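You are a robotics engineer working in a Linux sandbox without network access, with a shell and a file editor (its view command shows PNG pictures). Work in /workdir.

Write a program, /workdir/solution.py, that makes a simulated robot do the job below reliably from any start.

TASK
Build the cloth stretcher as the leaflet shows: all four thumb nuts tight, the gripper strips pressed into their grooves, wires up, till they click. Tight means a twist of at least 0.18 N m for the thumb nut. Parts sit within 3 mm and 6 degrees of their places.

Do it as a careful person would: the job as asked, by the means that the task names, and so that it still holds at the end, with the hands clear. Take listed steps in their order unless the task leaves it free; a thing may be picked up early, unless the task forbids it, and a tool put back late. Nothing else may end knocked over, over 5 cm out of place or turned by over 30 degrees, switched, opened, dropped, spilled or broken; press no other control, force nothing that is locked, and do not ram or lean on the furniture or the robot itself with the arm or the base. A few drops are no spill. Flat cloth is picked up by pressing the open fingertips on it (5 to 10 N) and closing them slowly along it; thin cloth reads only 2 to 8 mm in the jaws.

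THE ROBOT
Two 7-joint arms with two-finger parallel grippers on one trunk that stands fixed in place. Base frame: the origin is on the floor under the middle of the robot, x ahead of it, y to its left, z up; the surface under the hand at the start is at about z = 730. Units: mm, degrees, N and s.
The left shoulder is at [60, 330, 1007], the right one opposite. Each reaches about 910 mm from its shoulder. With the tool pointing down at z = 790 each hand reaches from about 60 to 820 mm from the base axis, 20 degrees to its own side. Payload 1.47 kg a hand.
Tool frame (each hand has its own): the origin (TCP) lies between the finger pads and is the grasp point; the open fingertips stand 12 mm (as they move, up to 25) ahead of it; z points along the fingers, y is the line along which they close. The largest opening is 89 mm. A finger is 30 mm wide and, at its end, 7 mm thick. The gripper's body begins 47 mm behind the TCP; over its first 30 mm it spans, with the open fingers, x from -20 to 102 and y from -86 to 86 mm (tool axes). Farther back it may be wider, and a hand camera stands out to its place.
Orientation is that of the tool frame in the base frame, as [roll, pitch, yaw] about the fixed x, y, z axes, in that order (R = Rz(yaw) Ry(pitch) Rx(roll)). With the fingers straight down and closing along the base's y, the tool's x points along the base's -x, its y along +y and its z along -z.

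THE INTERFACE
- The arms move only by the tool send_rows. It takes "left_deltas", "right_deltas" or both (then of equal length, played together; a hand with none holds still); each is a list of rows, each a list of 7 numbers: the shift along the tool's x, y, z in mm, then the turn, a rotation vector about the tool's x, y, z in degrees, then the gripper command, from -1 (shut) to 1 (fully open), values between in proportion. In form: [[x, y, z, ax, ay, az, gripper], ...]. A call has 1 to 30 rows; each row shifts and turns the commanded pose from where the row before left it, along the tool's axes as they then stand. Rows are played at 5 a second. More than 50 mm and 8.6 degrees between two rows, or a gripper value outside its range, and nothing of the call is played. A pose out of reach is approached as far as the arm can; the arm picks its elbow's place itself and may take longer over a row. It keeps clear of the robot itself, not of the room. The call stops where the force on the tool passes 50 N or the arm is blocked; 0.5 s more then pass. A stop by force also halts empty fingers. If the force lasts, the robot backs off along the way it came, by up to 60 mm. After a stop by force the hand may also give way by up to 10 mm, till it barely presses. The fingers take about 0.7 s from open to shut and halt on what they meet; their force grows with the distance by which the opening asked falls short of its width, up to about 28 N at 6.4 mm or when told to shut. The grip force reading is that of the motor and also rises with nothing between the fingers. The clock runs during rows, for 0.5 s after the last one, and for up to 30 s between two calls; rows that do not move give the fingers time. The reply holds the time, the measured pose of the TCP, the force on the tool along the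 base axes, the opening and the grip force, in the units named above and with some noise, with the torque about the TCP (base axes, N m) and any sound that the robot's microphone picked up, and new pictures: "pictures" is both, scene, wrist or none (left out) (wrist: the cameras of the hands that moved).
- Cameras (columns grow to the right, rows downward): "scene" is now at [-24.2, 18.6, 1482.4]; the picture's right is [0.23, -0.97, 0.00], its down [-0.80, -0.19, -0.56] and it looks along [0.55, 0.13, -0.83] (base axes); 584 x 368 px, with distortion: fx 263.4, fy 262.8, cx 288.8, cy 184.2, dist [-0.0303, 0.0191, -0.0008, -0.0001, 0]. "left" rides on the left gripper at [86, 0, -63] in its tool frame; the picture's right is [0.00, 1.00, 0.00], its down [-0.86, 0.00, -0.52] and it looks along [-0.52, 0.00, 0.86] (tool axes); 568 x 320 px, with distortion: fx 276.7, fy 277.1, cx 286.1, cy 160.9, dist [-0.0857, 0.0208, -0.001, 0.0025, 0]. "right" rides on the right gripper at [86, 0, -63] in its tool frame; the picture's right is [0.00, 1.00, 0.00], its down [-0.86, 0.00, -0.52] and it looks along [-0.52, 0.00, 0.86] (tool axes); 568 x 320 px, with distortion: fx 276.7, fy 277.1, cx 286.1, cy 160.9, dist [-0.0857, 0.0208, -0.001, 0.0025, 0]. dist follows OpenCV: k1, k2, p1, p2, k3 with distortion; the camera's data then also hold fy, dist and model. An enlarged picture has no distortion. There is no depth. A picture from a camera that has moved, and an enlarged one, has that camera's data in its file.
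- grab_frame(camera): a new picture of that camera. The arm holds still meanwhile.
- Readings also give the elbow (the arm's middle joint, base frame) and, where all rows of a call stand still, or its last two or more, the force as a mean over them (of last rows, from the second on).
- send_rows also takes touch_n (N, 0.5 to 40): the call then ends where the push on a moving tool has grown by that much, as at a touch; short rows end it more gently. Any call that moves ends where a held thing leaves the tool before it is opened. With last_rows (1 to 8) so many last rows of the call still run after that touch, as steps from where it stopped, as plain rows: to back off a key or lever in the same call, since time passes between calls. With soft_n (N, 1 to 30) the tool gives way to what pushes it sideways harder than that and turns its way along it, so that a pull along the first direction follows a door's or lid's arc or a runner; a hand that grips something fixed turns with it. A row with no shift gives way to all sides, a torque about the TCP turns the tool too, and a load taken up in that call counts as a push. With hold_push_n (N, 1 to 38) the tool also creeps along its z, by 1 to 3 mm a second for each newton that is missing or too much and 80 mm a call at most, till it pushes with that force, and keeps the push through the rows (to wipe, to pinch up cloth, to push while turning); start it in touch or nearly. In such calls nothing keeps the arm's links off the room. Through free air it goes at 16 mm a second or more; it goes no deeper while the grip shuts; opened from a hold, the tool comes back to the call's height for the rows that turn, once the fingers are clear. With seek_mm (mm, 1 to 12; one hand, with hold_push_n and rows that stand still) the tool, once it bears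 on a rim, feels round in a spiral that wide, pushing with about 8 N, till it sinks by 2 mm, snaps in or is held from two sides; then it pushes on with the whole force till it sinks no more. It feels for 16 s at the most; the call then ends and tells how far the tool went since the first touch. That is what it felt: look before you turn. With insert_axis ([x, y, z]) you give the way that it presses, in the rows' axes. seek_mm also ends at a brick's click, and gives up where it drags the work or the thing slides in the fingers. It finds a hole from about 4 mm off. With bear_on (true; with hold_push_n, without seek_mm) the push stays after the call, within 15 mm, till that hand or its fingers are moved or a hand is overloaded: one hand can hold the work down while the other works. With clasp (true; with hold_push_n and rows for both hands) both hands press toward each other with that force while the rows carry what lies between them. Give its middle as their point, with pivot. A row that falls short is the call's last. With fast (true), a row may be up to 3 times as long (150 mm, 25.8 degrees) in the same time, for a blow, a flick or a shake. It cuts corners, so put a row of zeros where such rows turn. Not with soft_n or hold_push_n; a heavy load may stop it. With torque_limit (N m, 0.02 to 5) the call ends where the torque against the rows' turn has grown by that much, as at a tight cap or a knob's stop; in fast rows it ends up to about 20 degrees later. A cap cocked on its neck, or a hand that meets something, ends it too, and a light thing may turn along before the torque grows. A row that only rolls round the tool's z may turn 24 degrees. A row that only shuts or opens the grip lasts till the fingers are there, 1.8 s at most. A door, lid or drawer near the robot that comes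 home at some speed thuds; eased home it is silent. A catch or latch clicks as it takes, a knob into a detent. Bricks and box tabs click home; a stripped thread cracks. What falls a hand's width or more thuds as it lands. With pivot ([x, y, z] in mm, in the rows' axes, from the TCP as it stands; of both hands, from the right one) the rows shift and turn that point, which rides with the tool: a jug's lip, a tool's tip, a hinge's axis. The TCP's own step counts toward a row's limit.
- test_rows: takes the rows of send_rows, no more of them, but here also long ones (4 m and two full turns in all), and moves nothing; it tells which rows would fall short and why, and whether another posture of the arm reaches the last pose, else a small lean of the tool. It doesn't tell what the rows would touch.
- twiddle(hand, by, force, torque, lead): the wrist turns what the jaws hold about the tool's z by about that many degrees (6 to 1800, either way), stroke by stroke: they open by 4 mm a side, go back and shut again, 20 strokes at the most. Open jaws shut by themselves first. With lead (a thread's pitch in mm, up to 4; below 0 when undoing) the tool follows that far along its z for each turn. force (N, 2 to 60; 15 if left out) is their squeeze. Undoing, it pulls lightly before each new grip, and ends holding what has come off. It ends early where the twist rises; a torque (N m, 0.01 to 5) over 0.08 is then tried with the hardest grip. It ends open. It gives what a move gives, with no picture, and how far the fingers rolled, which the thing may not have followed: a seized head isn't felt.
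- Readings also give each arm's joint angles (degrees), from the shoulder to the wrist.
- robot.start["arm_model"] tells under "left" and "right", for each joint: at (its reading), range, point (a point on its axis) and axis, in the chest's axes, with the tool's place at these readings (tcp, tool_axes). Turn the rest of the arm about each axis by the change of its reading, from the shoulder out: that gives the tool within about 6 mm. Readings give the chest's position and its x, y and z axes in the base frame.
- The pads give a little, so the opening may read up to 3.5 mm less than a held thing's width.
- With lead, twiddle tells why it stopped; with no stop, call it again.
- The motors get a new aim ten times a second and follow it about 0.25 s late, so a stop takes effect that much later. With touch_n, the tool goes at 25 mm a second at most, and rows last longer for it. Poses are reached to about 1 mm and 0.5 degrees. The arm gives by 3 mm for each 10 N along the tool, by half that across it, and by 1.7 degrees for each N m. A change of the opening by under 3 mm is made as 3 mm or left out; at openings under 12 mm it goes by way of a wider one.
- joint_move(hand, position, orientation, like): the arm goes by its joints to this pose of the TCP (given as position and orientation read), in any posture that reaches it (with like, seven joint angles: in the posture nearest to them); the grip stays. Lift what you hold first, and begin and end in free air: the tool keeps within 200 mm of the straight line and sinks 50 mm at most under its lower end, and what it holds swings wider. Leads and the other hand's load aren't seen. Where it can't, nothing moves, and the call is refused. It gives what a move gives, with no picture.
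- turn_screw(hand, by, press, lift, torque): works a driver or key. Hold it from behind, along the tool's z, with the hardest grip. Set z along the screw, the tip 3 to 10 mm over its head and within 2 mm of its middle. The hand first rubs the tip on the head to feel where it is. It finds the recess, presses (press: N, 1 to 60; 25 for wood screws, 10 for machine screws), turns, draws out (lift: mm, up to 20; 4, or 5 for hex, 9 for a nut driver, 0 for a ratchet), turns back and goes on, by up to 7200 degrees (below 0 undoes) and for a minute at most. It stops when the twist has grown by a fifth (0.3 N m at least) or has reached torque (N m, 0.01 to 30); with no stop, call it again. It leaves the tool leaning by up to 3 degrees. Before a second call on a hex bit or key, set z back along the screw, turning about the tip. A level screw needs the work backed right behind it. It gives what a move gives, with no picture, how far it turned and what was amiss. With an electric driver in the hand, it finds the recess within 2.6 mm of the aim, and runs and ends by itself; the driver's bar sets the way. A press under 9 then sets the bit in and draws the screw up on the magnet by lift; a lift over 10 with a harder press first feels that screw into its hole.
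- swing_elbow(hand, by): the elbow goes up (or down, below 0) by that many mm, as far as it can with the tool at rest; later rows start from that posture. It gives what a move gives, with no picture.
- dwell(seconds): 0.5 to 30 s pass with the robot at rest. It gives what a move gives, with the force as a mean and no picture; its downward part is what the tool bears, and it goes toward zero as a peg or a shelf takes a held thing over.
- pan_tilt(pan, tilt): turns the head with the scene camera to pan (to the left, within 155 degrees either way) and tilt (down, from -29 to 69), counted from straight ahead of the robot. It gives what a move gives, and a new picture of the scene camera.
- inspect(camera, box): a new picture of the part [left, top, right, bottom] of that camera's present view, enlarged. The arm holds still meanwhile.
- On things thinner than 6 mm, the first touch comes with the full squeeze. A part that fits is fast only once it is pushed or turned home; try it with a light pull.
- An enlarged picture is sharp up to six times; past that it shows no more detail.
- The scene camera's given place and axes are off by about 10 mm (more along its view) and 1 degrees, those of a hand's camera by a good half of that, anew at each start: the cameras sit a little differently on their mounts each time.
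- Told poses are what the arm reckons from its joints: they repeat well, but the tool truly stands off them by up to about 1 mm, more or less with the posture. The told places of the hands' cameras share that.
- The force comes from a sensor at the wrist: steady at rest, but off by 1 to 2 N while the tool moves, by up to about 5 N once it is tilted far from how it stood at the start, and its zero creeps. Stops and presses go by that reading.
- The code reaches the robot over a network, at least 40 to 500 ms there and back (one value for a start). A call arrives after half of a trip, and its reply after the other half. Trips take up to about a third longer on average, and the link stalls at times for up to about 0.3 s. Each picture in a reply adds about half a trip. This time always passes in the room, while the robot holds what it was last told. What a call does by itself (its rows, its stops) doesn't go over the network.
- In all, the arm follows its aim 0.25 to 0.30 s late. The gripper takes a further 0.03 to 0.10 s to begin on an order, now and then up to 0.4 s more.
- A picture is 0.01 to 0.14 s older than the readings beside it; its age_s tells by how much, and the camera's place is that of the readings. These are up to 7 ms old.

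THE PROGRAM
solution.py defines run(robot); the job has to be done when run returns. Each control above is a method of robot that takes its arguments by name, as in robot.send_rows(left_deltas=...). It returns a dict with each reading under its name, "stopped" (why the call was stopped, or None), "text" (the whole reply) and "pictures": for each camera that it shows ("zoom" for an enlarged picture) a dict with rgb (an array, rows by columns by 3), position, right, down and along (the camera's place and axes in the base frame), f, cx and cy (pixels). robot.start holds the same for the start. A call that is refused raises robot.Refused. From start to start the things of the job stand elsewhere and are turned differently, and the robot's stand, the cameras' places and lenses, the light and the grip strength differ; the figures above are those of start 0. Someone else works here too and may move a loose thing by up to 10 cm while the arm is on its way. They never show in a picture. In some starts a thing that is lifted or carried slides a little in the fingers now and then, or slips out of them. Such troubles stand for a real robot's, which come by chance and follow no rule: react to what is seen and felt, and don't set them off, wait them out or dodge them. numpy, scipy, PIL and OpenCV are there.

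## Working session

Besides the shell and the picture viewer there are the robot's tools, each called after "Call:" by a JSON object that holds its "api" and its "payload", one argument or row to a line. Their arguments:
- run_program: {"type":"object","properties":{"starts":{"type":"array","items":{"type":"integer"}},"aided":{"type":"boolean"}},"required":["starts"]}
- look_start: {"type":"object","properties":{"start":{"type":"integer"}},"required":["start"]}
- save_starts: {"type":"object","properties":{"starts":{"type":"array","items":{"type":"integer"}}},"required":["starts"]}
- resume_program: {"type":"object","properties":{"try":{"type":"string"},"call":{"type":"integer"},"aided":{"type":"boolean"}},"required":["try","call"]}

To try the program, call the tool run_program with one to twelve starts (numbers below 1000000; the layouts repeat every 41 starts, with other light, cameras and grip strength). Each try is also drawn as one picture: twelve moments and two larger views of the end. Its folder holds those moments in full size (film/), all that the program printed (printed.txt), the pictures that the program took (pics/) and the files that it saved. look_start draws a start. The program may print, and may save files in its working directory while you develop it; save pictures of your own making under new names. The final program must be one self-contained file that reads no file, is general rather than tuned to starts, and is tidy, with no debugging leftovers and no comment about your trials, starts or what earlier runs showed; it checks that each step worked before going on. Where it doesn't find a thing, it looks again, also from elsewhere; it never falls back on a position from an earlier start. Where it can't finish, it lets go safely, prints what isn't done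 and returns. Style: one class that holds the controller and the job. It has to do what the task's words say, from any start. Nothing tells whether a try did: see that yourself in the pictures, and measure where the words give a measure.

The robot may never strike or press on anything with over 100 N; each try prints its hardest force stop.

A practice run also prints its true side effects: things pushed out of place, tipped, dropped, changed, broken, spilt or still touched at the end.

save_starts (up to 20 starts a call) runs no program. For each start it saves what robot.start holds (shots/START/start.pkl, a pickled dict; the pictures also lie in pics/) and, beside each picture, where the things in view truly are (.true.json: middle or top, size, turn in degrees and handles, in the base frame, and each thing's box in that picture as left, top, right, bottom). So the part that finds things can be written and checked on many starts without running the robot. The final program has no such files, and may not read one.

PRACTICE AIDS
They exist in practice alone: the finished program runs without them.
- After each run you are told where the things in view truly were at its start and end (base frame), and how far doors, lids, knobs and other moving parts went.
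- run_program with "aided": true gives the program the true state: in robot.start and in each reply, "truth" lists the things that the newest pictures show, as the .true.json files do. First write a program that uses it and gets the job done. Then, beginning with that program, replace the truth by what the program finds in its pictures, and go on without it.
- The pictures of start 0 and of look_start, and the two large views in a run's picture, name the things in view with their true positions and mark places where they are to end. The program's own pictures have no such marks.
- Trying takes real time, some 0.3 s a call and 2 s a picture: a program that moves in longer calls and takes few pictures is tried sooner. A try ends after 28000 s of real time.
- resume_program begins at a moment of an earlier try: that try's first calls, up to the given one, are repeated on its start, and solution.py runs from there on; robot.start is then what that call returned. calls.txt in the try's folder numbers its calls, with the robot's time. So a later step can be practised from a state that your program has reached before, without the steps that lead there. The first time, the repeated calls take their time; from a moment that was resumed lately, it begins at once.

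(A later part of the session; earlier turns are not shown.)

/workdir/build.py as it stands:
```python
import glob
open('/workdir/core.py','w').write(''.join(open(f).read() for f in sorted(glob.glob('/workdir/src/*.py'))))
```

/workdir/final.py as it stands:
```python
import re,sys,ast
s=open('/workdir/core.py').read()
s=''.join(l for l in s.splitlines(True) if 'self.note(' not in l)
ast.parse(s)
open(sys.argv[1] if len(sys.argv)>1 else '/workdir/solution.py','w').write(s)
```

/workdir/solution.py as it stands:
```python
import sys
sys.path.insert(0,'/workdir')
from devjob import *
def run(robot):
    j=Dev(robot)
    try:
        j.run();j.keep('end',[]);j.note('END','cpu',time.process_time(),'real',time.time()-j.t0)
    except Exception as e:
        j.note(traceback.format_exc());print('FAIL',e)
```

```bash
cd /workdir; cat src/00_head.py; cat src/60_fasten.py
```

```text
"""Builds the cloth stretcher in the leaflet's order: cheeks, brace, cross rails, side rails, thumb nuts, gripper strips.

The cameras are first corrected on the base. Each part is found by its colour, measured by fitting its edges to
close views, taken up, watched from three sides as it goes in, and checked once it is let go. The nuts are turned
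till the twist rises, the strips pressed till they click. After a slip or a misfit the table is looked over anew.

Lengths are in mm, angles in degrees, poses are 4 x 4 matrices. A part's own frame has its origin in the
middle of its underside, x along its length and z up.
"""
import collections
import contextlib
import functools
import itertools
from types import SimpleNamespace as Record

import cv2
import numpy as np
from scipy.spatial.transform import Rotation

HANDS = ('left', 'right')
OTHER = {'left': 'right', 'right': 'left'}
SIDE = {'left': 1, 'right': -1}
UP = np.array([0., 0., 1.])
Spot = collections.namedtuple('Spot', 'pose match aloft', defaults=(1., False))
Plan = collections.namedtuple('Plan', 'hand grasp opening cost askew', defaults=(0., 0., np.eye(4)))


# ---------------------------------------------------------------- geometry

def shift(x=0., y=0., z=0.):
    pose = np.eye(4)
    pose[:3, 3] = x, y, z
    return pose


def turn(x=0., y=0., z=0.):
    pose = np.eye(4)
    pose[:3, :3] = cv2.Rodrigues(np.radians([x, y, z], dtype=float))[0]
    return pose


def frame(axes, origin):
    pose = np.eye(4)
    pose[:3, :3], pose[:3, 3] = axes, origin
    return pose


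def inverse(pose):
    return frame(pose[:3, :3].T, -pose[:3, :3].T @ pose[:3, 3])


def apply(pose, points):
    return np.asarray(points, float) @ pose[:3, :3].T + pose[:3, 3]


def rotation_of(pose):
    return np.degrees(Rotation.from_matrix(pose[:3, :3]).as_rotvec())


def heading(vector):
    return float(np.degrees(np.arctan2(vector[1], vector[0])))


def wrap(angle, period=360):
    return (angle + period / 2) % period - period / 2


def norm(vector):
    return float(np.linalg.norm(vector))


def unit(vector):
    return vector / np.maximum(np.linalg.norm(vector, axis=-1, keepdims=True), 1e-9)


def ramp(value, zero, one):
    return np.clip((value - zero) / (one - zero), 0, 1)


def angle_between(a, b):
    return float(np.degrees(np.arccos(np.clip(unit(a) @ unit(b), -1, 1))))


def swing(a, b):
    """The smallest turn that takes direction a to direction b."""
    return turn(*unit(np.cross(a, b)) * angle_between(a, b))


def apart(a, b):
    """Distance and angle between two poses."""
    return norm(a[:3, 3] - b[:3, 3]), norm(rotation_of(inverse(a) @ b))


def nudged(pose, step):
    """The pose shifted and turned about its own origin, along its parent's axes."""
    return frame(turn(*step[3:])[:3, :3] @ pose[:3, :3], pose[:3, 3] + step[:3])


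def blend(a, b, share):
    return nudged(a, share * np.r_[b[:3, 3] - a[:3, 3], rotation_of(b @ inverse(a))])


def boxes(*spans):
    """Boxes from (x0, x1, y0, y1, z0, z1), as an array of lower and upper corners."""
    return np.sort(np.array(spans, float).reshape(-1, 3, 2), axis=2).transpose(0, 2, 1)


def inside(points, spans):
    return ((points[:, None] > spans[:, 0]) & (points[:, None] < spans[:, 1])).all(2).any(1)


def placed(*posed_boxes):
    """Middles, axes and half sizes of the boxes of several (pose, boxes) pairs."""
    return (np.concatenate([apply(pose, b.mean(1)) for pose, b in posed_boxes]),
            np.concatenate([np.broadcast_to(pose[:3, :3], (len(b), 3, 3)) for pose, b in posed_boxes]),
            np.concatenate([(b[:, 1] - b[:, 0]) / 2 for _, b in posed_boxes]))


def lowest(pose, spans):
    middle, axes, half = placed((pose, spans))
    return float((middle[:, 2] - (abs(axes[:, 2]) * half).sum(1)).min())


def corners(part):
    """The corners of a loose part's outer box."""
    return apply(part.pose, list(itertools.product(*zip(part.shape.bulk.min((0, 1)), part.shape.bulk.max((0, 1))))))


def level_spot(part):
    """A level frame at a loose part's middle, with x along the part."""
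    return shift(*apply(part.pose, part.shape.middle)) @ turn(z=heading(part.pose[:3, 0]))


def aloft_spot(part):
    return Spot(part.pose @ shift(*part.shape.middle), aloft=True)


def rank_of(part):
    return part.rank


def gap(first, second, far=60.):
    """The least separation between two sets of placed boxes; below 0 where they overlap."""
    (ca, ra, ha), (cb, rb, hb) = first, second
    ea, eb = (np.einsum('nij,nj->ni', abs(r), h) for r, h in ((ra, ha), (rb, hb)))
    i, j = np.nonzero((abs(ca[:, None] - cb) - ea[:, None] - eb).max(2) < far)
    if not len(i):
        return far
    a, b = ra[i].transpose(0, 2, 1), rb[j].transpose(0, 2, 1)
    axes = np.concatenate([a, b, unit(np.cross(a[:, :, None], b[:, None]).reshape(-1, 9, 3))], axis=1)
    span = (abs(axes @ ra[i]) @ ha[i, :, None] + abs(axes @ rb[j]) @ hb[j, :, None])[..., 0]
    free = abs(axes @ (cb[j] - ca[i])[..., None])[..., 0] - span
    return min(far, float(np.where(span > 1e-3, free, -1e3).max(1).min()))


def hidden(points, eye, solids):
    """Which points lie behind one of the placed boxes, seen from the eye."""
    middle, axes, half = solids
    start = np.einsum('bi,bij->bj', eye - middle, axes)
    ray = (points - eye) @ axes
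    ray = np.where(abs(ray) < 1e-6, 1e-6, ray)
    half = (half - .2)[:, None]
    low, high = (-half - start[:, None]) / ray, (half - start[:, None]) / ray
    enter, leave = np.minimum(low, high).max(2), np.maximum(low, high).min(2)
    return ((enter < leave) & (enter < 1) & (leave > 0)).any(0)


# ---------------------------------------------------------------- the kit and the gripper

def make_shape(size, colour, solid, rings=(), posts=(), round_body=False):
    """A part's model: boxes, rings (x, z, radius, facing, rim) and upright posts (x, z0, z1, radius)."""
    points, tangents = [np.zeros((0, 3))], [np.zeros((0, 3))]
    for box, axis in itertools.product([] if round_body else solid, range(3)):
        u, v = (axis + 1) % 3, (axis + 2) % 3
        length = box[1, axis] - box[0, axis]
        count = int(np.clip(length / 2, 3, 10 + length / 9))
        for a, b in itertools.product(box[:, u], box[:, v]):
            line = np.zeros((count, 3))
            line[:, axis], line[:, u], line[:, v] = box[0, axis] + length * (np.arange(count) + .5) / count, a, b
            line = line[sum(inside(line + du * np.eye(3)[u] + dv * np.eye(3)[v], solid) for du in (-.05, .05) for dv in (-.05, .05)) == 1]
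            points.append(line)
            tangents.append(np.tile(np.eye(3)[axis], (len(line), 1)))
    bulk = solid
    if posts and not round_body:
        bulk = np.concatenate([solid, boxes(*[(x - r, x + r, -r, r, z0, z1) for x, z0, z1, r in posts])])
    if round_body:
        bulk = boxes((-size[0] / 2, size[0] / 2, -size[1] / 2, size[1] / 2, 0, size[2]))
    filling = np.random.default_rng(0).uniform(solid.min((0, 1)), solid.max((0, 1)), (250, 3))
    return Record(size=np.array(size, float), colour=colour, solid=solid, bulk=bulk, rings=rings, posts=posts,
                  filling=filling[inside(filling, solid)], points=np.concatenate(points), tangents=np.concatenate(tangents),
                  middle=np.array([0, 0, size[2] / 2]))


def rail_boxes(lap_low, lap_high):
    return boxes((-81.5, 81.5, -18, 18, 0, 13), (-81.5, 81.5, 8.5, 18, 13, 18), (-81.5, 81.5, -18, -8.5, 13, 18),
                 *[(s * 70.6, s * 81.5, -8.5, 8.5, 13, 18) for s in (-1, 1)],
                 *[(s * 81.5, s * 118, -18, 18, lap_low, lap_high) for s in (-1, 1)])


def holes(low, high):
    return [(x, z, 3.45, facing, False) for x in (-100, 100) for z, facing in ((low, -1), (high, 1))]


SHAPES = {
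    'base': make_shape((260, 260, 18), 'pale', boxes(
        (-130, 130, -130, 130, 0, 8), (-130, 130, -90.5, 90.5, 8, 18),
        *[(-130, 130, s * 109.5, s * 130, 8, 18) for s in (-1, 1)],
        *[(s * 115.5, s * 130, t * 90.5, t * 109.5, 8, 18) for s in (-1, 1) for t in (-1, 1)])),
    'cheek': make_shape((230, 18, 70), 'brown', boxes(
        (-115, 115, -9, 9, 0, 28.5), *[(s * 8.5, s * 115, -9, 9, 28.5, 70) for s in (-1, 1)]),
        rings=[(x, 100, 2.3, 1, False) for x in (-100, 100)], posts=[(x, 70, 100, 3) for x in (-100, 100)]),
    'brace': make_shape((250, 16, 36), 'pale', boxes(
        (-125, 125, -8, 8, 18.2, 36), (-90.5, 90.5, -8, 8, 0, 18.2), *[(s * 109.8, s * 125, -8, 8, 0, 18.2) for s in (-1, 1)])),
    'cross rail': make_shape((236, 36, 18), 'pale', rail_boxes(0, 9), rings=holes(0, 9)),
    'side rail': make_shape((236, 36, 18), 'brown', rail_boxes(9, 18), rings=holes(9, 18)),
    'nut': make_shape((26, 26, 14), 'black', boxes(
        (-8.3, 8.3, -8.3, 8.3, 4, 13), (-11, 11, -4.5, 4.5, 4, 13), (-4.5, 4.5, -11, 11, 4, 13), (-6, 6, -6, 6, 1, 4)),
        rings=[(0, 13.8, 12.3, 1, True), (0, 3.3, 12.3, -1, True), (0, 0, 9.2, -1, True),
               (0, 13.2, 3.3, 1, False), (0, .8, 3.3, -1, False)],
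        posts=[(0, 3, 14, 12.8)], round_body=True),
    'strip': make_shape((140, 16, 13), 'grey', boxes((-70, 70, -8, 8, 0, 13))),
    'mat': make_shape((350, 900, 8), 'blue', boxes((-175, 175, -450, 450, 0, 8))),
}
LOOK_ALIKES = {'pale': ('pale', 'grey'), 'brown': ('brown',), 'black': ('black',), 'grey': ('grey', 'black')}
TABLE_TOP, STANDS = boxes((-205, 400, -900, 590, -50, 200)), (-178, -232)
CHEEK_STANDS = boxes(*[(x - 13, x + 13, y + s * 9.5, y + s * 16, 8, 20) for x in (-80, 80) for y in STANDS for s in (-1, 1)])

# The leaflet in a frame at the middle of its foot: its bulk, and spots on it with and without a drawing.
LEAFLET = boxes(*[(.53 * z - 4, 195, -214, 214, z, z + 34) for z in range(0, 270, 34)])
DRAWN = apply(turn(y=28), [(0, y, z) for z, row in ((222, (151, 51, -50, -150)), (134, (151, 51, -50)), (52, (100, -100))) for y in row])
BLANK = apply(turn(y=28), [(0, y, z) for z, row in ((222, (100, 0, -100)), (180, (151, 51, -50)), (134, (100, 0, -150)),
                                                    (52, (170, 30, -40, -160))) for y in row])

# The leaflet's steps: each kind of part with its places in the base's frame, whose x runs along the slots.
PLACES = {
    'cheek': [shift(0, y, 8) for y in (100, -100)],
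    'brace': [shift(0, 0, 18.7) @ turn(z=90)],
    'cross rail': [shift(x, 0, 78) @ turn(z=90) for x in (100, -100)],
    'side rail': [shift(0, y, 78) for y in (100, -100)],
    'nut': [shift(x, y, 96) for x in (100, -100) for y in (100, -100)],
    'strip': [shift(x, 0, 90.5) @ turn(z=90) for x in (100, -100)] + [shift(0, y, 90.5) for y in (100, -100)],
}
SMALL = 'nut', 'strip'
SEARCH_ORDER = 'cheek', 'side rail', 'cross rail', 'brace', 'strip', 'nut'
FINISHED = boxes((-130, 130, -130, 130, 0, 18), (-118, 118, -118, 118, 18, 110))

# How each kind is held: spots along it and heights of the fingertips over its underside. How it goes in: its slope, and as heights
# over its place, where it enters, meets the rim that sets its ends, is levelled and may be let go. Last, the kinds that take it.
HOLDS = {kind: Record(spots=spots, heights=heights, slope=slope, depth=depth, rim=rim, level=level, home=home, seats=seats)
         for kind, spots, heights, slope, (depth, rim, level, home), seats in (
    ('cheek', (-26, 26, -55, 55), (35,), 1.6, (10, 10, 4.5, 2.5), ()),
    ('brace', (0, -28, 28, -55, 55), (15, 10, 22), 1.6, (60, 18, 12.5, 2.5), ('cheek',)),
    ('cross rail', (0, -25, 25, -55, 55), (3, 6, 9), 1.6, (30, 30, 21, 2.5), ('cheek',)),
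    ('side rail', (0, -25, 25, -55, 55), (3, 6, 9), 1.6, (21, 21, 4.5, 2.5), ('cheek',)),
    ('nut', (0,), (2.5, 4.5, 7, 10), 0, (12, 12, 12, 9), ('side rail',)),
    ('strip', (0, -20, 20, -40, 40), (7, 3), .9, (5.5, 5.5, 4.5, 3.6), ('cross rail', 'side rail')))}

THREAD_PITCH, TIGHT, HARDEST_PRESS = 1., .3, 36.
WIRE_PITCH, WIRY, COLLAR_BIAS = 2.41, .42, .06
OPEN, SHARPEST_ZOOM = 89., 6.
WRIST_BACK, WRIST_OUT = 247., 76.
UPPER_ARM, FOREARM, FOREARM_KINK = 297.7, 351.2, 12.75
REST_JOINTS = [-55, -15, 0, 125, 0, 70, 0]
GIVE = np.array([.15, .15, .3, 1.7, 1.7, 1.7])
FINGERS_DOWN = turn(x=180)
SIGHT_LINES = [UP] + [(turn(z=bearing) @ turn(y=tilt))[:3, 2] for tilt in (14, 28, 42) for bearing in range(0, 360, 45)]


def elbow_for(wrist):
    """Where the raised elbow is for a wrist; both from the shoulder."""
    along = unit(wrist)
    out = min((UPPER_ARM ** 2 - FOREARM ** 2 + wrist @ wrist) / (2 * norm(wrist)), UPPER_ARM)
    return out * along + unit(UP - along[2] * along) * np.sqrt(max(UPPER_ARM ** 2 - out ** 2, 0))


def limb(start, end):
    """The pose and box of an arm's link between two points."""
    return shift(*start) @ swing(UP + 1e-6, end - start), boxes((-45, 45, -45, 45, 0, norm(end - start)))


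def fingertip(width):
    """How far the fingertips stand ahead of the TCP at this opening."""
    return float(np.sqrt(54.7 ** 2 - (width / 2 - 9) ** 2)) - 29.8


def gripper_boxes(width):
    """Two boxes for the fingers' ends, then the rest of the hand with its camera and the wrist."""
    inner, tip = width / 2, fingertip(width)
    spans = [(-16, 16, s * inner, s * (inner + 7), tip - 42, tip) for s in (-1, 1)]
    for s in (-1, 1):
        spans += [(-10, 10, s * inner, s * (inner + 14), tip - 42, tip - 8),
                  (-15, 15, s * min(inner, 14), s * (inner + 20), -47, tip - 34),
                  (-8, 8, s * 20, s * (55 + .36 * width), -88, tip - 52)]
    return boxes(*spans, (-28, 28, -53, 53, -90, -46), (-40, 40, -53, 53, -160, -90), (-58, -30, -18, 18, -120, -80),
                 (30, 114, -22, 22, -125, -58), (-60, 60, -60, 60, -300, -160))


def outline(shape, eye):
    """Points and tangents of the edges that may show from the eye, in the part's frame."""
    points, tangents = [shape.points], [shape.tangents]
    for x, z, radius, facing, rim in shape.rings:
        angles = np.linspace(0, 2 * np.pi, 40 if rim else 14, endpoint=False)
        out = np.c_[np.cos(angles), np.sin(angles), 0 * angles]
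        ring = radius * out + (x, 0, z)
        seen = ((eye[2] - z) * facing > 0) | (rim & (((eye - ring) * out).sum(1) > 0))
        points.append(ring[seen])
        tangents.append(np.cross(UP, out)[seen])
    for x, low, high, radius in shape.posts:
        sight = eye - (x, 0, (low + high) / 2)
        if norm(sight[:2]) > max(1.5 * radius, .2 * abs(sight[2])):
            out = unit(sight * (1, 1, 0))
            back = radius / norm(sight[:2])
            for s in (-1, 1):
                side = back * out + s * np.sqrt(1 - back ** 2) * np.cross(UP, out)
                points.append(radius * side + (x, 0, 0) + np.linspace(low + 2, high - 2, int((high - low) / 2.5))[:, None] * UP)
                tangents.append(np.tile(UP, (len(points[-1]), 1)))
    return np.concatenate(points), np.concatenate(tangents)


# ---------------------------------------------------------------- pictures

def told_camera(picture):
    u, _, v = np.linalg.svd(np.array([picture['right'], picture['down'], picture['along']], float).T)
    return frame(u @ v, picture['position'])


def project(picture, points):
    """Pixels of points given in the camera's frame; those behind or far beside it land far outside."""
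    x, y = np.clip(points[..., :2] / np.maximum(points[..., 2:], 1e-3), -2, 2).reshape(-1, 2).T
    if 'dist' in picture:
        k1, k2, p1, p2, k3 = picture['dist']
        r2 = x * x + y * y
        radial = 1 + r2 * (k1 + r2 * (k2 + r2 * k3))
        x, y = x * radial + 2 * p1 * x * y + p2 * (r2 + 2 * x * x), y * radial + p1 * (r2 + 2 * y * y) + 2 * p2 * x * y
    pixels = np.c_[x * picture['f'] + picture['cx'], y * picture.get('fy', picture['f']) + picture['cy']]
    return np.where(points[..., 2:] > 5, pixels.reshape(points.shape[:-1] + (2,)), -1e4)


def within(picture, pixels, margin=3):
    height, width = picture['rgb'].shape[:2]
    return ((pixels > margin - .5) & (pixels < (width - .5 - margin, height - .5 - margin))).all(-1)


def sample(image, pixels):
    return cv2.remap(image, pixels.astype(np.float32), None, cv2.INTER_LINEAR, borderMode=cv2.BORDER_REPLICATE)


def silhouette(picture, camera, solids):
    """1 where one of the placed boxes shows in the picture, else 0."""
    mask = np.zeros(picture['rgb'].shape[:2], np.uint8)
    signs = np.array(list(itertools.product((-1, 1), repeat=3)))
    for middle, axes, half in zip(*solids):
        points = apply(inverse(camera), middle + (signs * half) @ axes.T)
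        if points[:, 2].min() > 10:
            cv2.fillConvexPoly(mask, cv2.convexHull(project(picture, points).clip(-5000, 5000).astype(np.int32)), 1)
    return mask


def bar_matches(image, length, width, pitch):
    """The best match of a bar, brighter than its surroundings, at each cell of a map, and its heading."""
    rows, columns = image.shape
    side = int(np.hypot(rows, columns))
    long, wide, band = (2 * int(size / pitch / 2) + 1 for size in (length, width, 7))
    best, headings = np.full(image.shape, -1, np.float32), np.zeros(image.shape, np.float32)
    for angle in np.linspace(0, 180, 2 if length == width < 50 else 45, endpoint=False):
        warp = cv2.getRotationMatrix2D((columns / 2, rows / 2), angle, 1)
        warp[:, 2] += (side - columns) / 2, (side - rows) / 2
        turned = cv2.warpAffine(image, warp, (side, side))
        match, flank, cap = (cv2.blur(turned, size) for size in ((long, wide), (long, band), (band, wide)))
        for beside, size, axis in ((flank, wide, 0), (cap, long, 1)):
            one, other = (np.roll(beside, s * ((size + band) // 2 + int(7 / pitch)), axis) for s in (-1, 1))
            match -= .12 * (one + other) + .22 * np.maximum(one, other)
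        match = cv2.warpAffine(match, warp, (columns, rows), flags=cv2.INTER_LINEAR | cv2.WARP_INVERSE_MAP)
        headings[match > best] = angle
        best = np.maximum(best, match)
    return best, headings


def edges_near(view, pixels, normals, reach):
    """Offsets and strengths of the colour edges along each normal, within reach pixels."""
    level = int(np.clip(np.ceil(np.log2(reach / 16)), 0, 4))
    if level not in view.cache:
        view.cache[level] = cv2.GaussianBlur(view.picture['rgb'].astype(np.float32), (0, 0), .8 * 1.6 ** level)
    step = .6 * 1.7 ** level
    offsets = step * np.arange(-int(reach / step) - 2, int(reach / step) + 3)
    line = pixels[:, None] + offsets[:, None] * normals[:, None]
    aside = (normals[:, ::-1] * (1, -1))[:, None] * 1.2 * 1.5 ** level
    profile = sum(sample(view.cache[level], line + k * aside) for k in (-1, 0, 1)) / 3
    slope = np.linalg.norm(profile[:, 2:] - profile[:, :-2], axis=2)
    before, middle, after = slope[:, :-2], slope[:, 1:-1], slope[:, 2:]
    peak = (middle >= before) & (middle > after)
    fine = .5 * (before - after) / np.minimum(before - 2 * middle + after, -1e-9)
    return offsets[2:-2] + step * np.where(peak, fine, 0), peak * middle / (np.linalg.norm(profile[:, 2:-2], axis=2) + 70), step


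    # ------------------------------------------------------------ fastening

    def tighten(self, nut):
        """Turns a nut down till the twist rises, and checks that it bears on the rail. One that spins there is off its thread."""
        def around(hand, height):
            axis = (self.base.pose @ nut.place @ shift(*self.rims('nut', nut.place).mean(0)[:2], height + 3))[:3, 3]
            return shift(*axis) @ turn(z=heading(axis - self.shoulder[hand]) + 75) @ FINGERS_DOWN @ shift(z=-fingertip(width))

        width, tight, idle = nut.shape.size[1], False, 0
        hand = min(HANDS, key=lambda hand: self.strain(hand, around(hand, 24)) + apart(self.tool(hand), around(hand, 24))[0] / 500)
        for _ in range(7):
            self.check_seated(nut, self.hover(hand, around(hand, 24), width + 12, nut))
            height = self.ends(nut, nut.place)[:, 2].mean()
            if tight and height < 2.5:
                nut.fast = True
                return
            if idle > 1:
                self.unseat(nut)
            self.reach_in(hand, around(hand, max(height, 0)), 'nut')
            reply = self.call('twiddle', hand=hand, by=1200, force=15, torque=TIGHT, lead=THREAD_PITCH)
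            tight = 'rose to the torque' in (reply['stopped'] or '')
            idle += height < 1.5 and not tight
            nut.pose = nut.place @ shift(z=max(0, height - THREAD_PITCH * reply.get('fingers rolled', 0) / 360))
            self.back_off(hand, shift(z=22) @ self.aim[hand])
        raise Trouble('the nut does not get tight')

    def press_pose(self, strip, spot):
        """The best hand, and its pose in the base's frame, to press on a spot along a strip with shut fingers."""
        obstacles, options = self.obstacles([strip]), []
        for hand, (cost, pose) in itertools.product(HANDS, self.fingertip_poses(strip.place @ shift(spot, 0, 16))):
            cost += self.effort(hand, self.base.pose @ pose, 0, obstacles, 30)
            options.append((cost + apart(self.tool(hand), self.base.pose @ pose)[0] / 1000, len(options), hand, pose))
        if min(options)[0] == np.inf:
            raise Trouble('no hand reaches the strip to press it')
        return min(options)[2:]

    def press(self, strip):
        """Presses a strip down, a little harder at each step, till it clicks. From above, its wires blur how high it lies."""
        for spot in (0, -30, 30):
            hand, pose = self.press_pose(strip, spot)
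            self.check_seated(strip, self.hover(hand, shift(z=30) @ self.base.pose @ pose, 0, strip), slack=5)
            self.line(hand, shift(z=6) @ self.base.pose @ pose)
            heard = self.line(hand, shift(z=-5) @ self.base.pose @ pose, (1.6, 2), touch_n=4).get('heard', '')
            while 'snap' not in heard and self.load(hand)[2] < HARDEST_PRESS and (self.tool(hand) - self.base.pose @ pose)[2, 3] > -6:
                step = np.r_[(GIVE * self.load(hand))[:2], -2.5]
                heard = self.line(hand, shift(*step) @ self.aim[hand], (1.3, 2)).get('heard', '')
            self.note('pressed', heard, self.load(hand), (self.tool(hand) - self.base.pose @ pose)[:3, 3])
            empty = self.load(hand)[2] < 10
            heard += self.line(hand, shift(z=35) @ self.aim[hand], (6, 2)).get('heard', '')
            if 'snap' in heard:
                strip.pose, strip.fast = strip.place, True
                return
            if empty:
                break
        self.unseat(strip)
```

```bash
cd /workdir; python build.py && python final.py && python lint.py solution.py; wc solution.py; grep -n "note(\|print(\|open(\|pickle\|truth" solution.py; awk 'length>140' solution.py | wc -l; cp solution.py fin_v2.py
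```

```text
unused def __init__
attrs never read set()
self attrs unknown set()
2295 lines; longest 140 ; over 140: 0 over 150 0
  2294  16477 134319 solution.py
2272:                print(f'Trying again: {trouble}.')
2283:            print(f'Stopped: {trouble}.')
2288:                print(f'While leaving: {trouble}.')
2290:        print('Not done: ' + ', '.join(undone) + '.' if undone else 'The stretcher is built.')
0
```

```bash
cd /workdir; sed -n 1,61p src/20_see.py; sed -n 112,220p src/20_see.py
```

```text
    # ------------------------------------------------------------ taking pictures

    def snap(self, camera, box=None, station=None):
        """A view: a picture with the poses of the hands. Views from one stand share a station."""
        if box is None:
            picture = self.call('grab_frame', camera=camera)['pictures'][camera]
        else:
            picture = self.call('inspect', camera=camera, box=[int(round(edge)) for edge in box])['pictures']['zoom']
        tools = {hand: self.tool(hand) for hand in HANDS}
        stand = told_camera(picture)
        if camera in HANDS:
            self.told_mount.setdefault(camera, inverse(tools[camera]) @ stand)
            stand = tools[camera] = stand @ inverse(self.told_mount[camera])
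        else:
            self.scene_pose = stand
        limbs = [pair for hand in HANDS if hand != camera for pair in self.limbs(hand)]
        return Record(picture=picture, camera=camera, stand=stand, tools=tools, limbs=limbs, cache={},
                      widths={hand: self.width(hand) for hand in HANDS}, station=station or Record(pose=np.eye(4), kind='error'))

    def limbs(self, hand):
        """The forearm and the upper arm, as they may hide things."""
        elbow = self.elbow(hand, None)
        links = limb(apply(self.tool(hand), (0, 0, -WRIST_BACK)), elbow), limb(elbow, self.shoulder[hand])
        return [(where, spans + [[-25], [25]]) for where, spans in links]

    def lens(self, camera):
        """A camera's pose on its hand, as told and then corrected."""
        return self.told_mount[camera] @ self.mount[camera].pose

    def camera_of(self, view, steady=False):
        """The camera's pose; steady leaves out the arm's error, which a held part shares."""
        return view.stand @ (np.eye(4) if steady else view.station.pose) @ self.lens(view.camera)

    def zoom_on(self, camera, points, margin=8., station=None):
        """An enlarged view of the place of these points, or None if they are out of sight."""
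        lens = self.robot.start['pictures'][camera]
        height, width = lens['rgb'].shape[:2]
        pose = (self.tool(camera) if camera in HANDS else self.scene_pose) @ self.lens(camera)
        local = apply(inverse(pose), np.reshape(points, (-1, 3)))
        pixels = project(lens, local)
        seen = within(lens, pixels, -60)
        if not within(lens, pixels).any():
            return None
        room = margin * lens['f'] / local[seen, 2].min()
        low, high = np.maximum(pixels[seen].min(0) - room, 0), np.minimum(pixels[seen].max(0) + room, (width, height))
        size = np.array([width, height]) * min(1, max(1 / SHARPEST_ZOOM, *(high - low) / (width, height)))
        corner = np.clip((low + high - size) / 2, 0, (width, height) - size)
        return self.snap(camera, np.r_[corner, corner + size], station)

    def tiles(self, camera):
        """The camera's whole view as four enlarged pictures."""
        height, width = self.robot.start['pictures'][camera]['rgb'].shape[:2]
        station = Record(pose=np.eye(4), kind='error')
        return [self.snap(camera, np.array([x, y, x + .53, y + .53]) * (width, height, width, height), station)
                for x in (0, .47) for y in (0, .47)]

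    @staticmethod
    def about(toward):
        """Directions to look from, each with a cost for straying from this one."""
        return [(aim, angle_between(aim, toward) / 12) for aim in (unit(toward), *SIGHT_LINES)]

    def fit(self, views, parts, free, reaches=(5, 3, 1.8, 1, .7)):
        """Moves the free frames, given as (frame, six sigmas), till the parts' edges lie on those in the views.

        Returns the share of each part's visible edge points that found an edge, and their number.
        """
        others = self.bystanders(parts)
        slots = {id(thing): 6 * k for k, (thing, _) in enumerate(free)}
        sigma = np.concatenate([np.array(s, float) for _, s in free] + [[]])
        moved = np.concatenate([np.r_[thing.pose[:3, 3], rotation_of(thing.pose)] * (thing.kind == 'error') for thing, _ in free] + [[]])
        for reach in reaches:
            tracks = [self.track(view, part, others, reach, slots) for view in views for part in parts]
            tracks = [track for track in tracks if track]
            step = np.zeros(len(sigma))
            for narrow in (.7, .45, .3):
                normal, pull = np.diag(sigma ** -2.), -moved / sigma ** 2
                for track in tracks:
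                    miss = track.offsets - (track.jacobian @ step[track.columns])[:, None]
                    spread = max(narrow * reach * track.scale, .8)
                    likely = np.minimum(track.strengths, .08) ** .7 * np.exp(-.5 * (miss / spread) ** 2)
                    pick = np.arange(len(miss)), likely.argmax(1)
                    track.miss, track.strength = miss[pick], track.strengths[pick]
                    weight = np.clip(track.strength / .03 - .15, 0, 1) / (1 + (2 * track.miss / spread) ** 2) ** 2
                    weight = weight / (.8 + .3 * track.scale + .3 * spread) ** 2
                    weighted = track.jacobian.T * weight
                    normal[np.ix_(track.columns, track.columns)] += weighted @ track.jacobian
                    pull[track.columns] += weighted @ track.offsets[pick]
                step = np.linalg.solve(normal, pull) if len(sigma) else step
            moved += step
            for thing, _ in free:
                thing.pose = nudged(thing.pose, step[slots[id(thing)]:][:6])
        results = []
        for part in parts:
            hits = np.concatenate([np.clip(t.strength / .015 - .4, 0, 1) * (abs(t.miss) < .7 + .35 * t.scale)
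                                   for t in tracks if t.part is part] + [[]])
            results.append(Record(share=hits.sum() / max(len(hits), 1), count=len(hits), evidence=(hits - .4).sum()))
        return results

    def search(self, views, part, axes, sigma, colour_weight=1.5):
        """Tries many steps of a part, of about sigma along and round these axes, and takes the best by edges and colour."""
        basis = np.kron(np.eye(2), axes) * sigma
        others, reach = self.bystanders([part]), 2 * max(sigma[:3]) + 3
        tracks = [track for view in views if (track := self.track(view, part, others, reach, {id(part): 0}))]
        borders = [self.colour_border(track) for track in tracks]
        chance, best = np.random.default_rng(0), np.zeros((1, 6))
        for spread, blur in ((1, 3), (.4, 1.8), (.2, 1.2), (.1, .8)):
            steps = np.repeat(best, 1200 // len(best), 0)
            steps = np.r_[best, steps + spread * chance.standard_normal(steps.shape)]
            score = -(steps ** 2).sum(1) * (1 + .005 * sum(len(track.strengths) for track in tracks))
            for track, border in zip(tracks, borders):
                width = max(blur * track.scale / track.pitch, 1)
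                edges = cv2.GaussianBlur(ramp(track.strengths, .005, .07) ** .7, (0, 1), width, borderType=cv2.BORDER_CONSTANT)
                profile = (np.tanh(2.5 * width * edges) + colour_weight * border).astype(np.float32)
                across = np.float32(track.jacobian @ basis / track.pitch) @ np.float32(steps.T) + (profile.shape[1] - 1) / 2
                down = np.repeat(np.arange(len(profile), dtype=np.float32)[:, None], len(steps), 1)
                score += cv2.remap(profile, across, down, cv2.INTER_LINEAR).sum(0)
            best = steps[np.argsort(-score)[:30]]
        part.pose = nudged(part.pose, basis @ best[0])
        return score.max() / max(1, sum(len(track.strengths) for track in tracks))

    def colour_border(self, track):
        """How well the part's colour ends at each offset from the points of its silhouette."""
        view, part, count = track.view, track.part, track.strengths.shape[1]
        mask = silhouette(view.picture, track.camera, placed((self.pose_of(part, view.tools), part.shape.solid)))
        before, after = (np.float32(sample(mask, (track.pixels + s * 3 * track.scale * track.normals)[:, None])) for s in (-1, 1))
        line = track.pixels[:, None] + track.pitch * (np.arange(count) - (count - 1) / 2)[:, None] * track.normals[:, None]
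        half = int(5 * track.scale / track.pitch) + 1
        colour = sample(self.colours(view)[part.shape.colour], line)
        kernel = np.r_[np.ones(half), 0, -np.ones(half)][None] / half
        return (before - after) * cv2.filter2D(colour, -1, kernel, borderType=cv2.BORDER_REPLICATE)

    def track(self, view, part, others, reach, slots):
        """The picture's edges near a part's edge points, and how those points move with the free frames."""
        points, tangents, camera = self.visible(view, part, others)
        if len(points) < 3:
            return None
        local = apply(inverse(camera), points)
        pixels = project(view.picture, local)
        slopes = np.stack([project(view.picture, local + .1 * axis) - pixels for axis in camera[:3, :3]], 2) * 10
        normals = unit((slopes @ tangents[..., None])[..., 0])[:, ::-1] * (1, -1)
        gradient = (normals[:, None] @ slopes)[:, 0]
        scale = view.picture['f'] / np.median(local[:, 2])
        offsets, strengths, pitch = edges_near(view, pixels, normals, max(3., 1.3 * reach * scale))
        pose, own = self.pose_of(part, view.tools), part.carrier == view.camera
        chain = [(part, pose, 1), (self.mount[view.camera], camera, -1)]
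        if not own:
            chain.append((view.station, view.stand @ view.station.pose, -1))
        if part.carrier == 'base':
            chain.append((self.base, self.base.pose, 1))
        columns, blocks = [], [np.zeros((len(points), 0))]
        for thing, where, sign in chain:
            if id(thing) in slots:
                axes = where[:3, :3] @ thing.pose[:3, :3].T
                columns += range(slots[id(thing)], slots[id(thing)] + 6)
                blocks += [sign * gradient @ axes, sign * np.radians(np.cross(points - where[:3, 3], gradient) @ axes)]
        return Record(part=part, view=view, camera=camera, pixels=pixels, normals=normals, offsets=offsets, strengths=strengths,
                      scale=scale, pitch=pitch, columns=np.array(columns, int), jacobian=np.concatenate(blocks, axis=1))

    @staticmethod
    def stations(views, sigma=(.4, .4, .4, .05, .05, .05), but_last=True):
        """The arm's small errors at each stand, as free frames; the last stand is the reference."""
        found = list({id(view.station): view.station for view in views}.values())
        return [(station, sigma) for station in (found[:-1] if but_last else found)]

    @staticmethod
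    def new_part(kind, pose):
        return Record(kind=kind, shape=SHAPES[kind], pose=pose, carrier=None, sure=False, examined=False, fast=False, place=None, score=1.)
```

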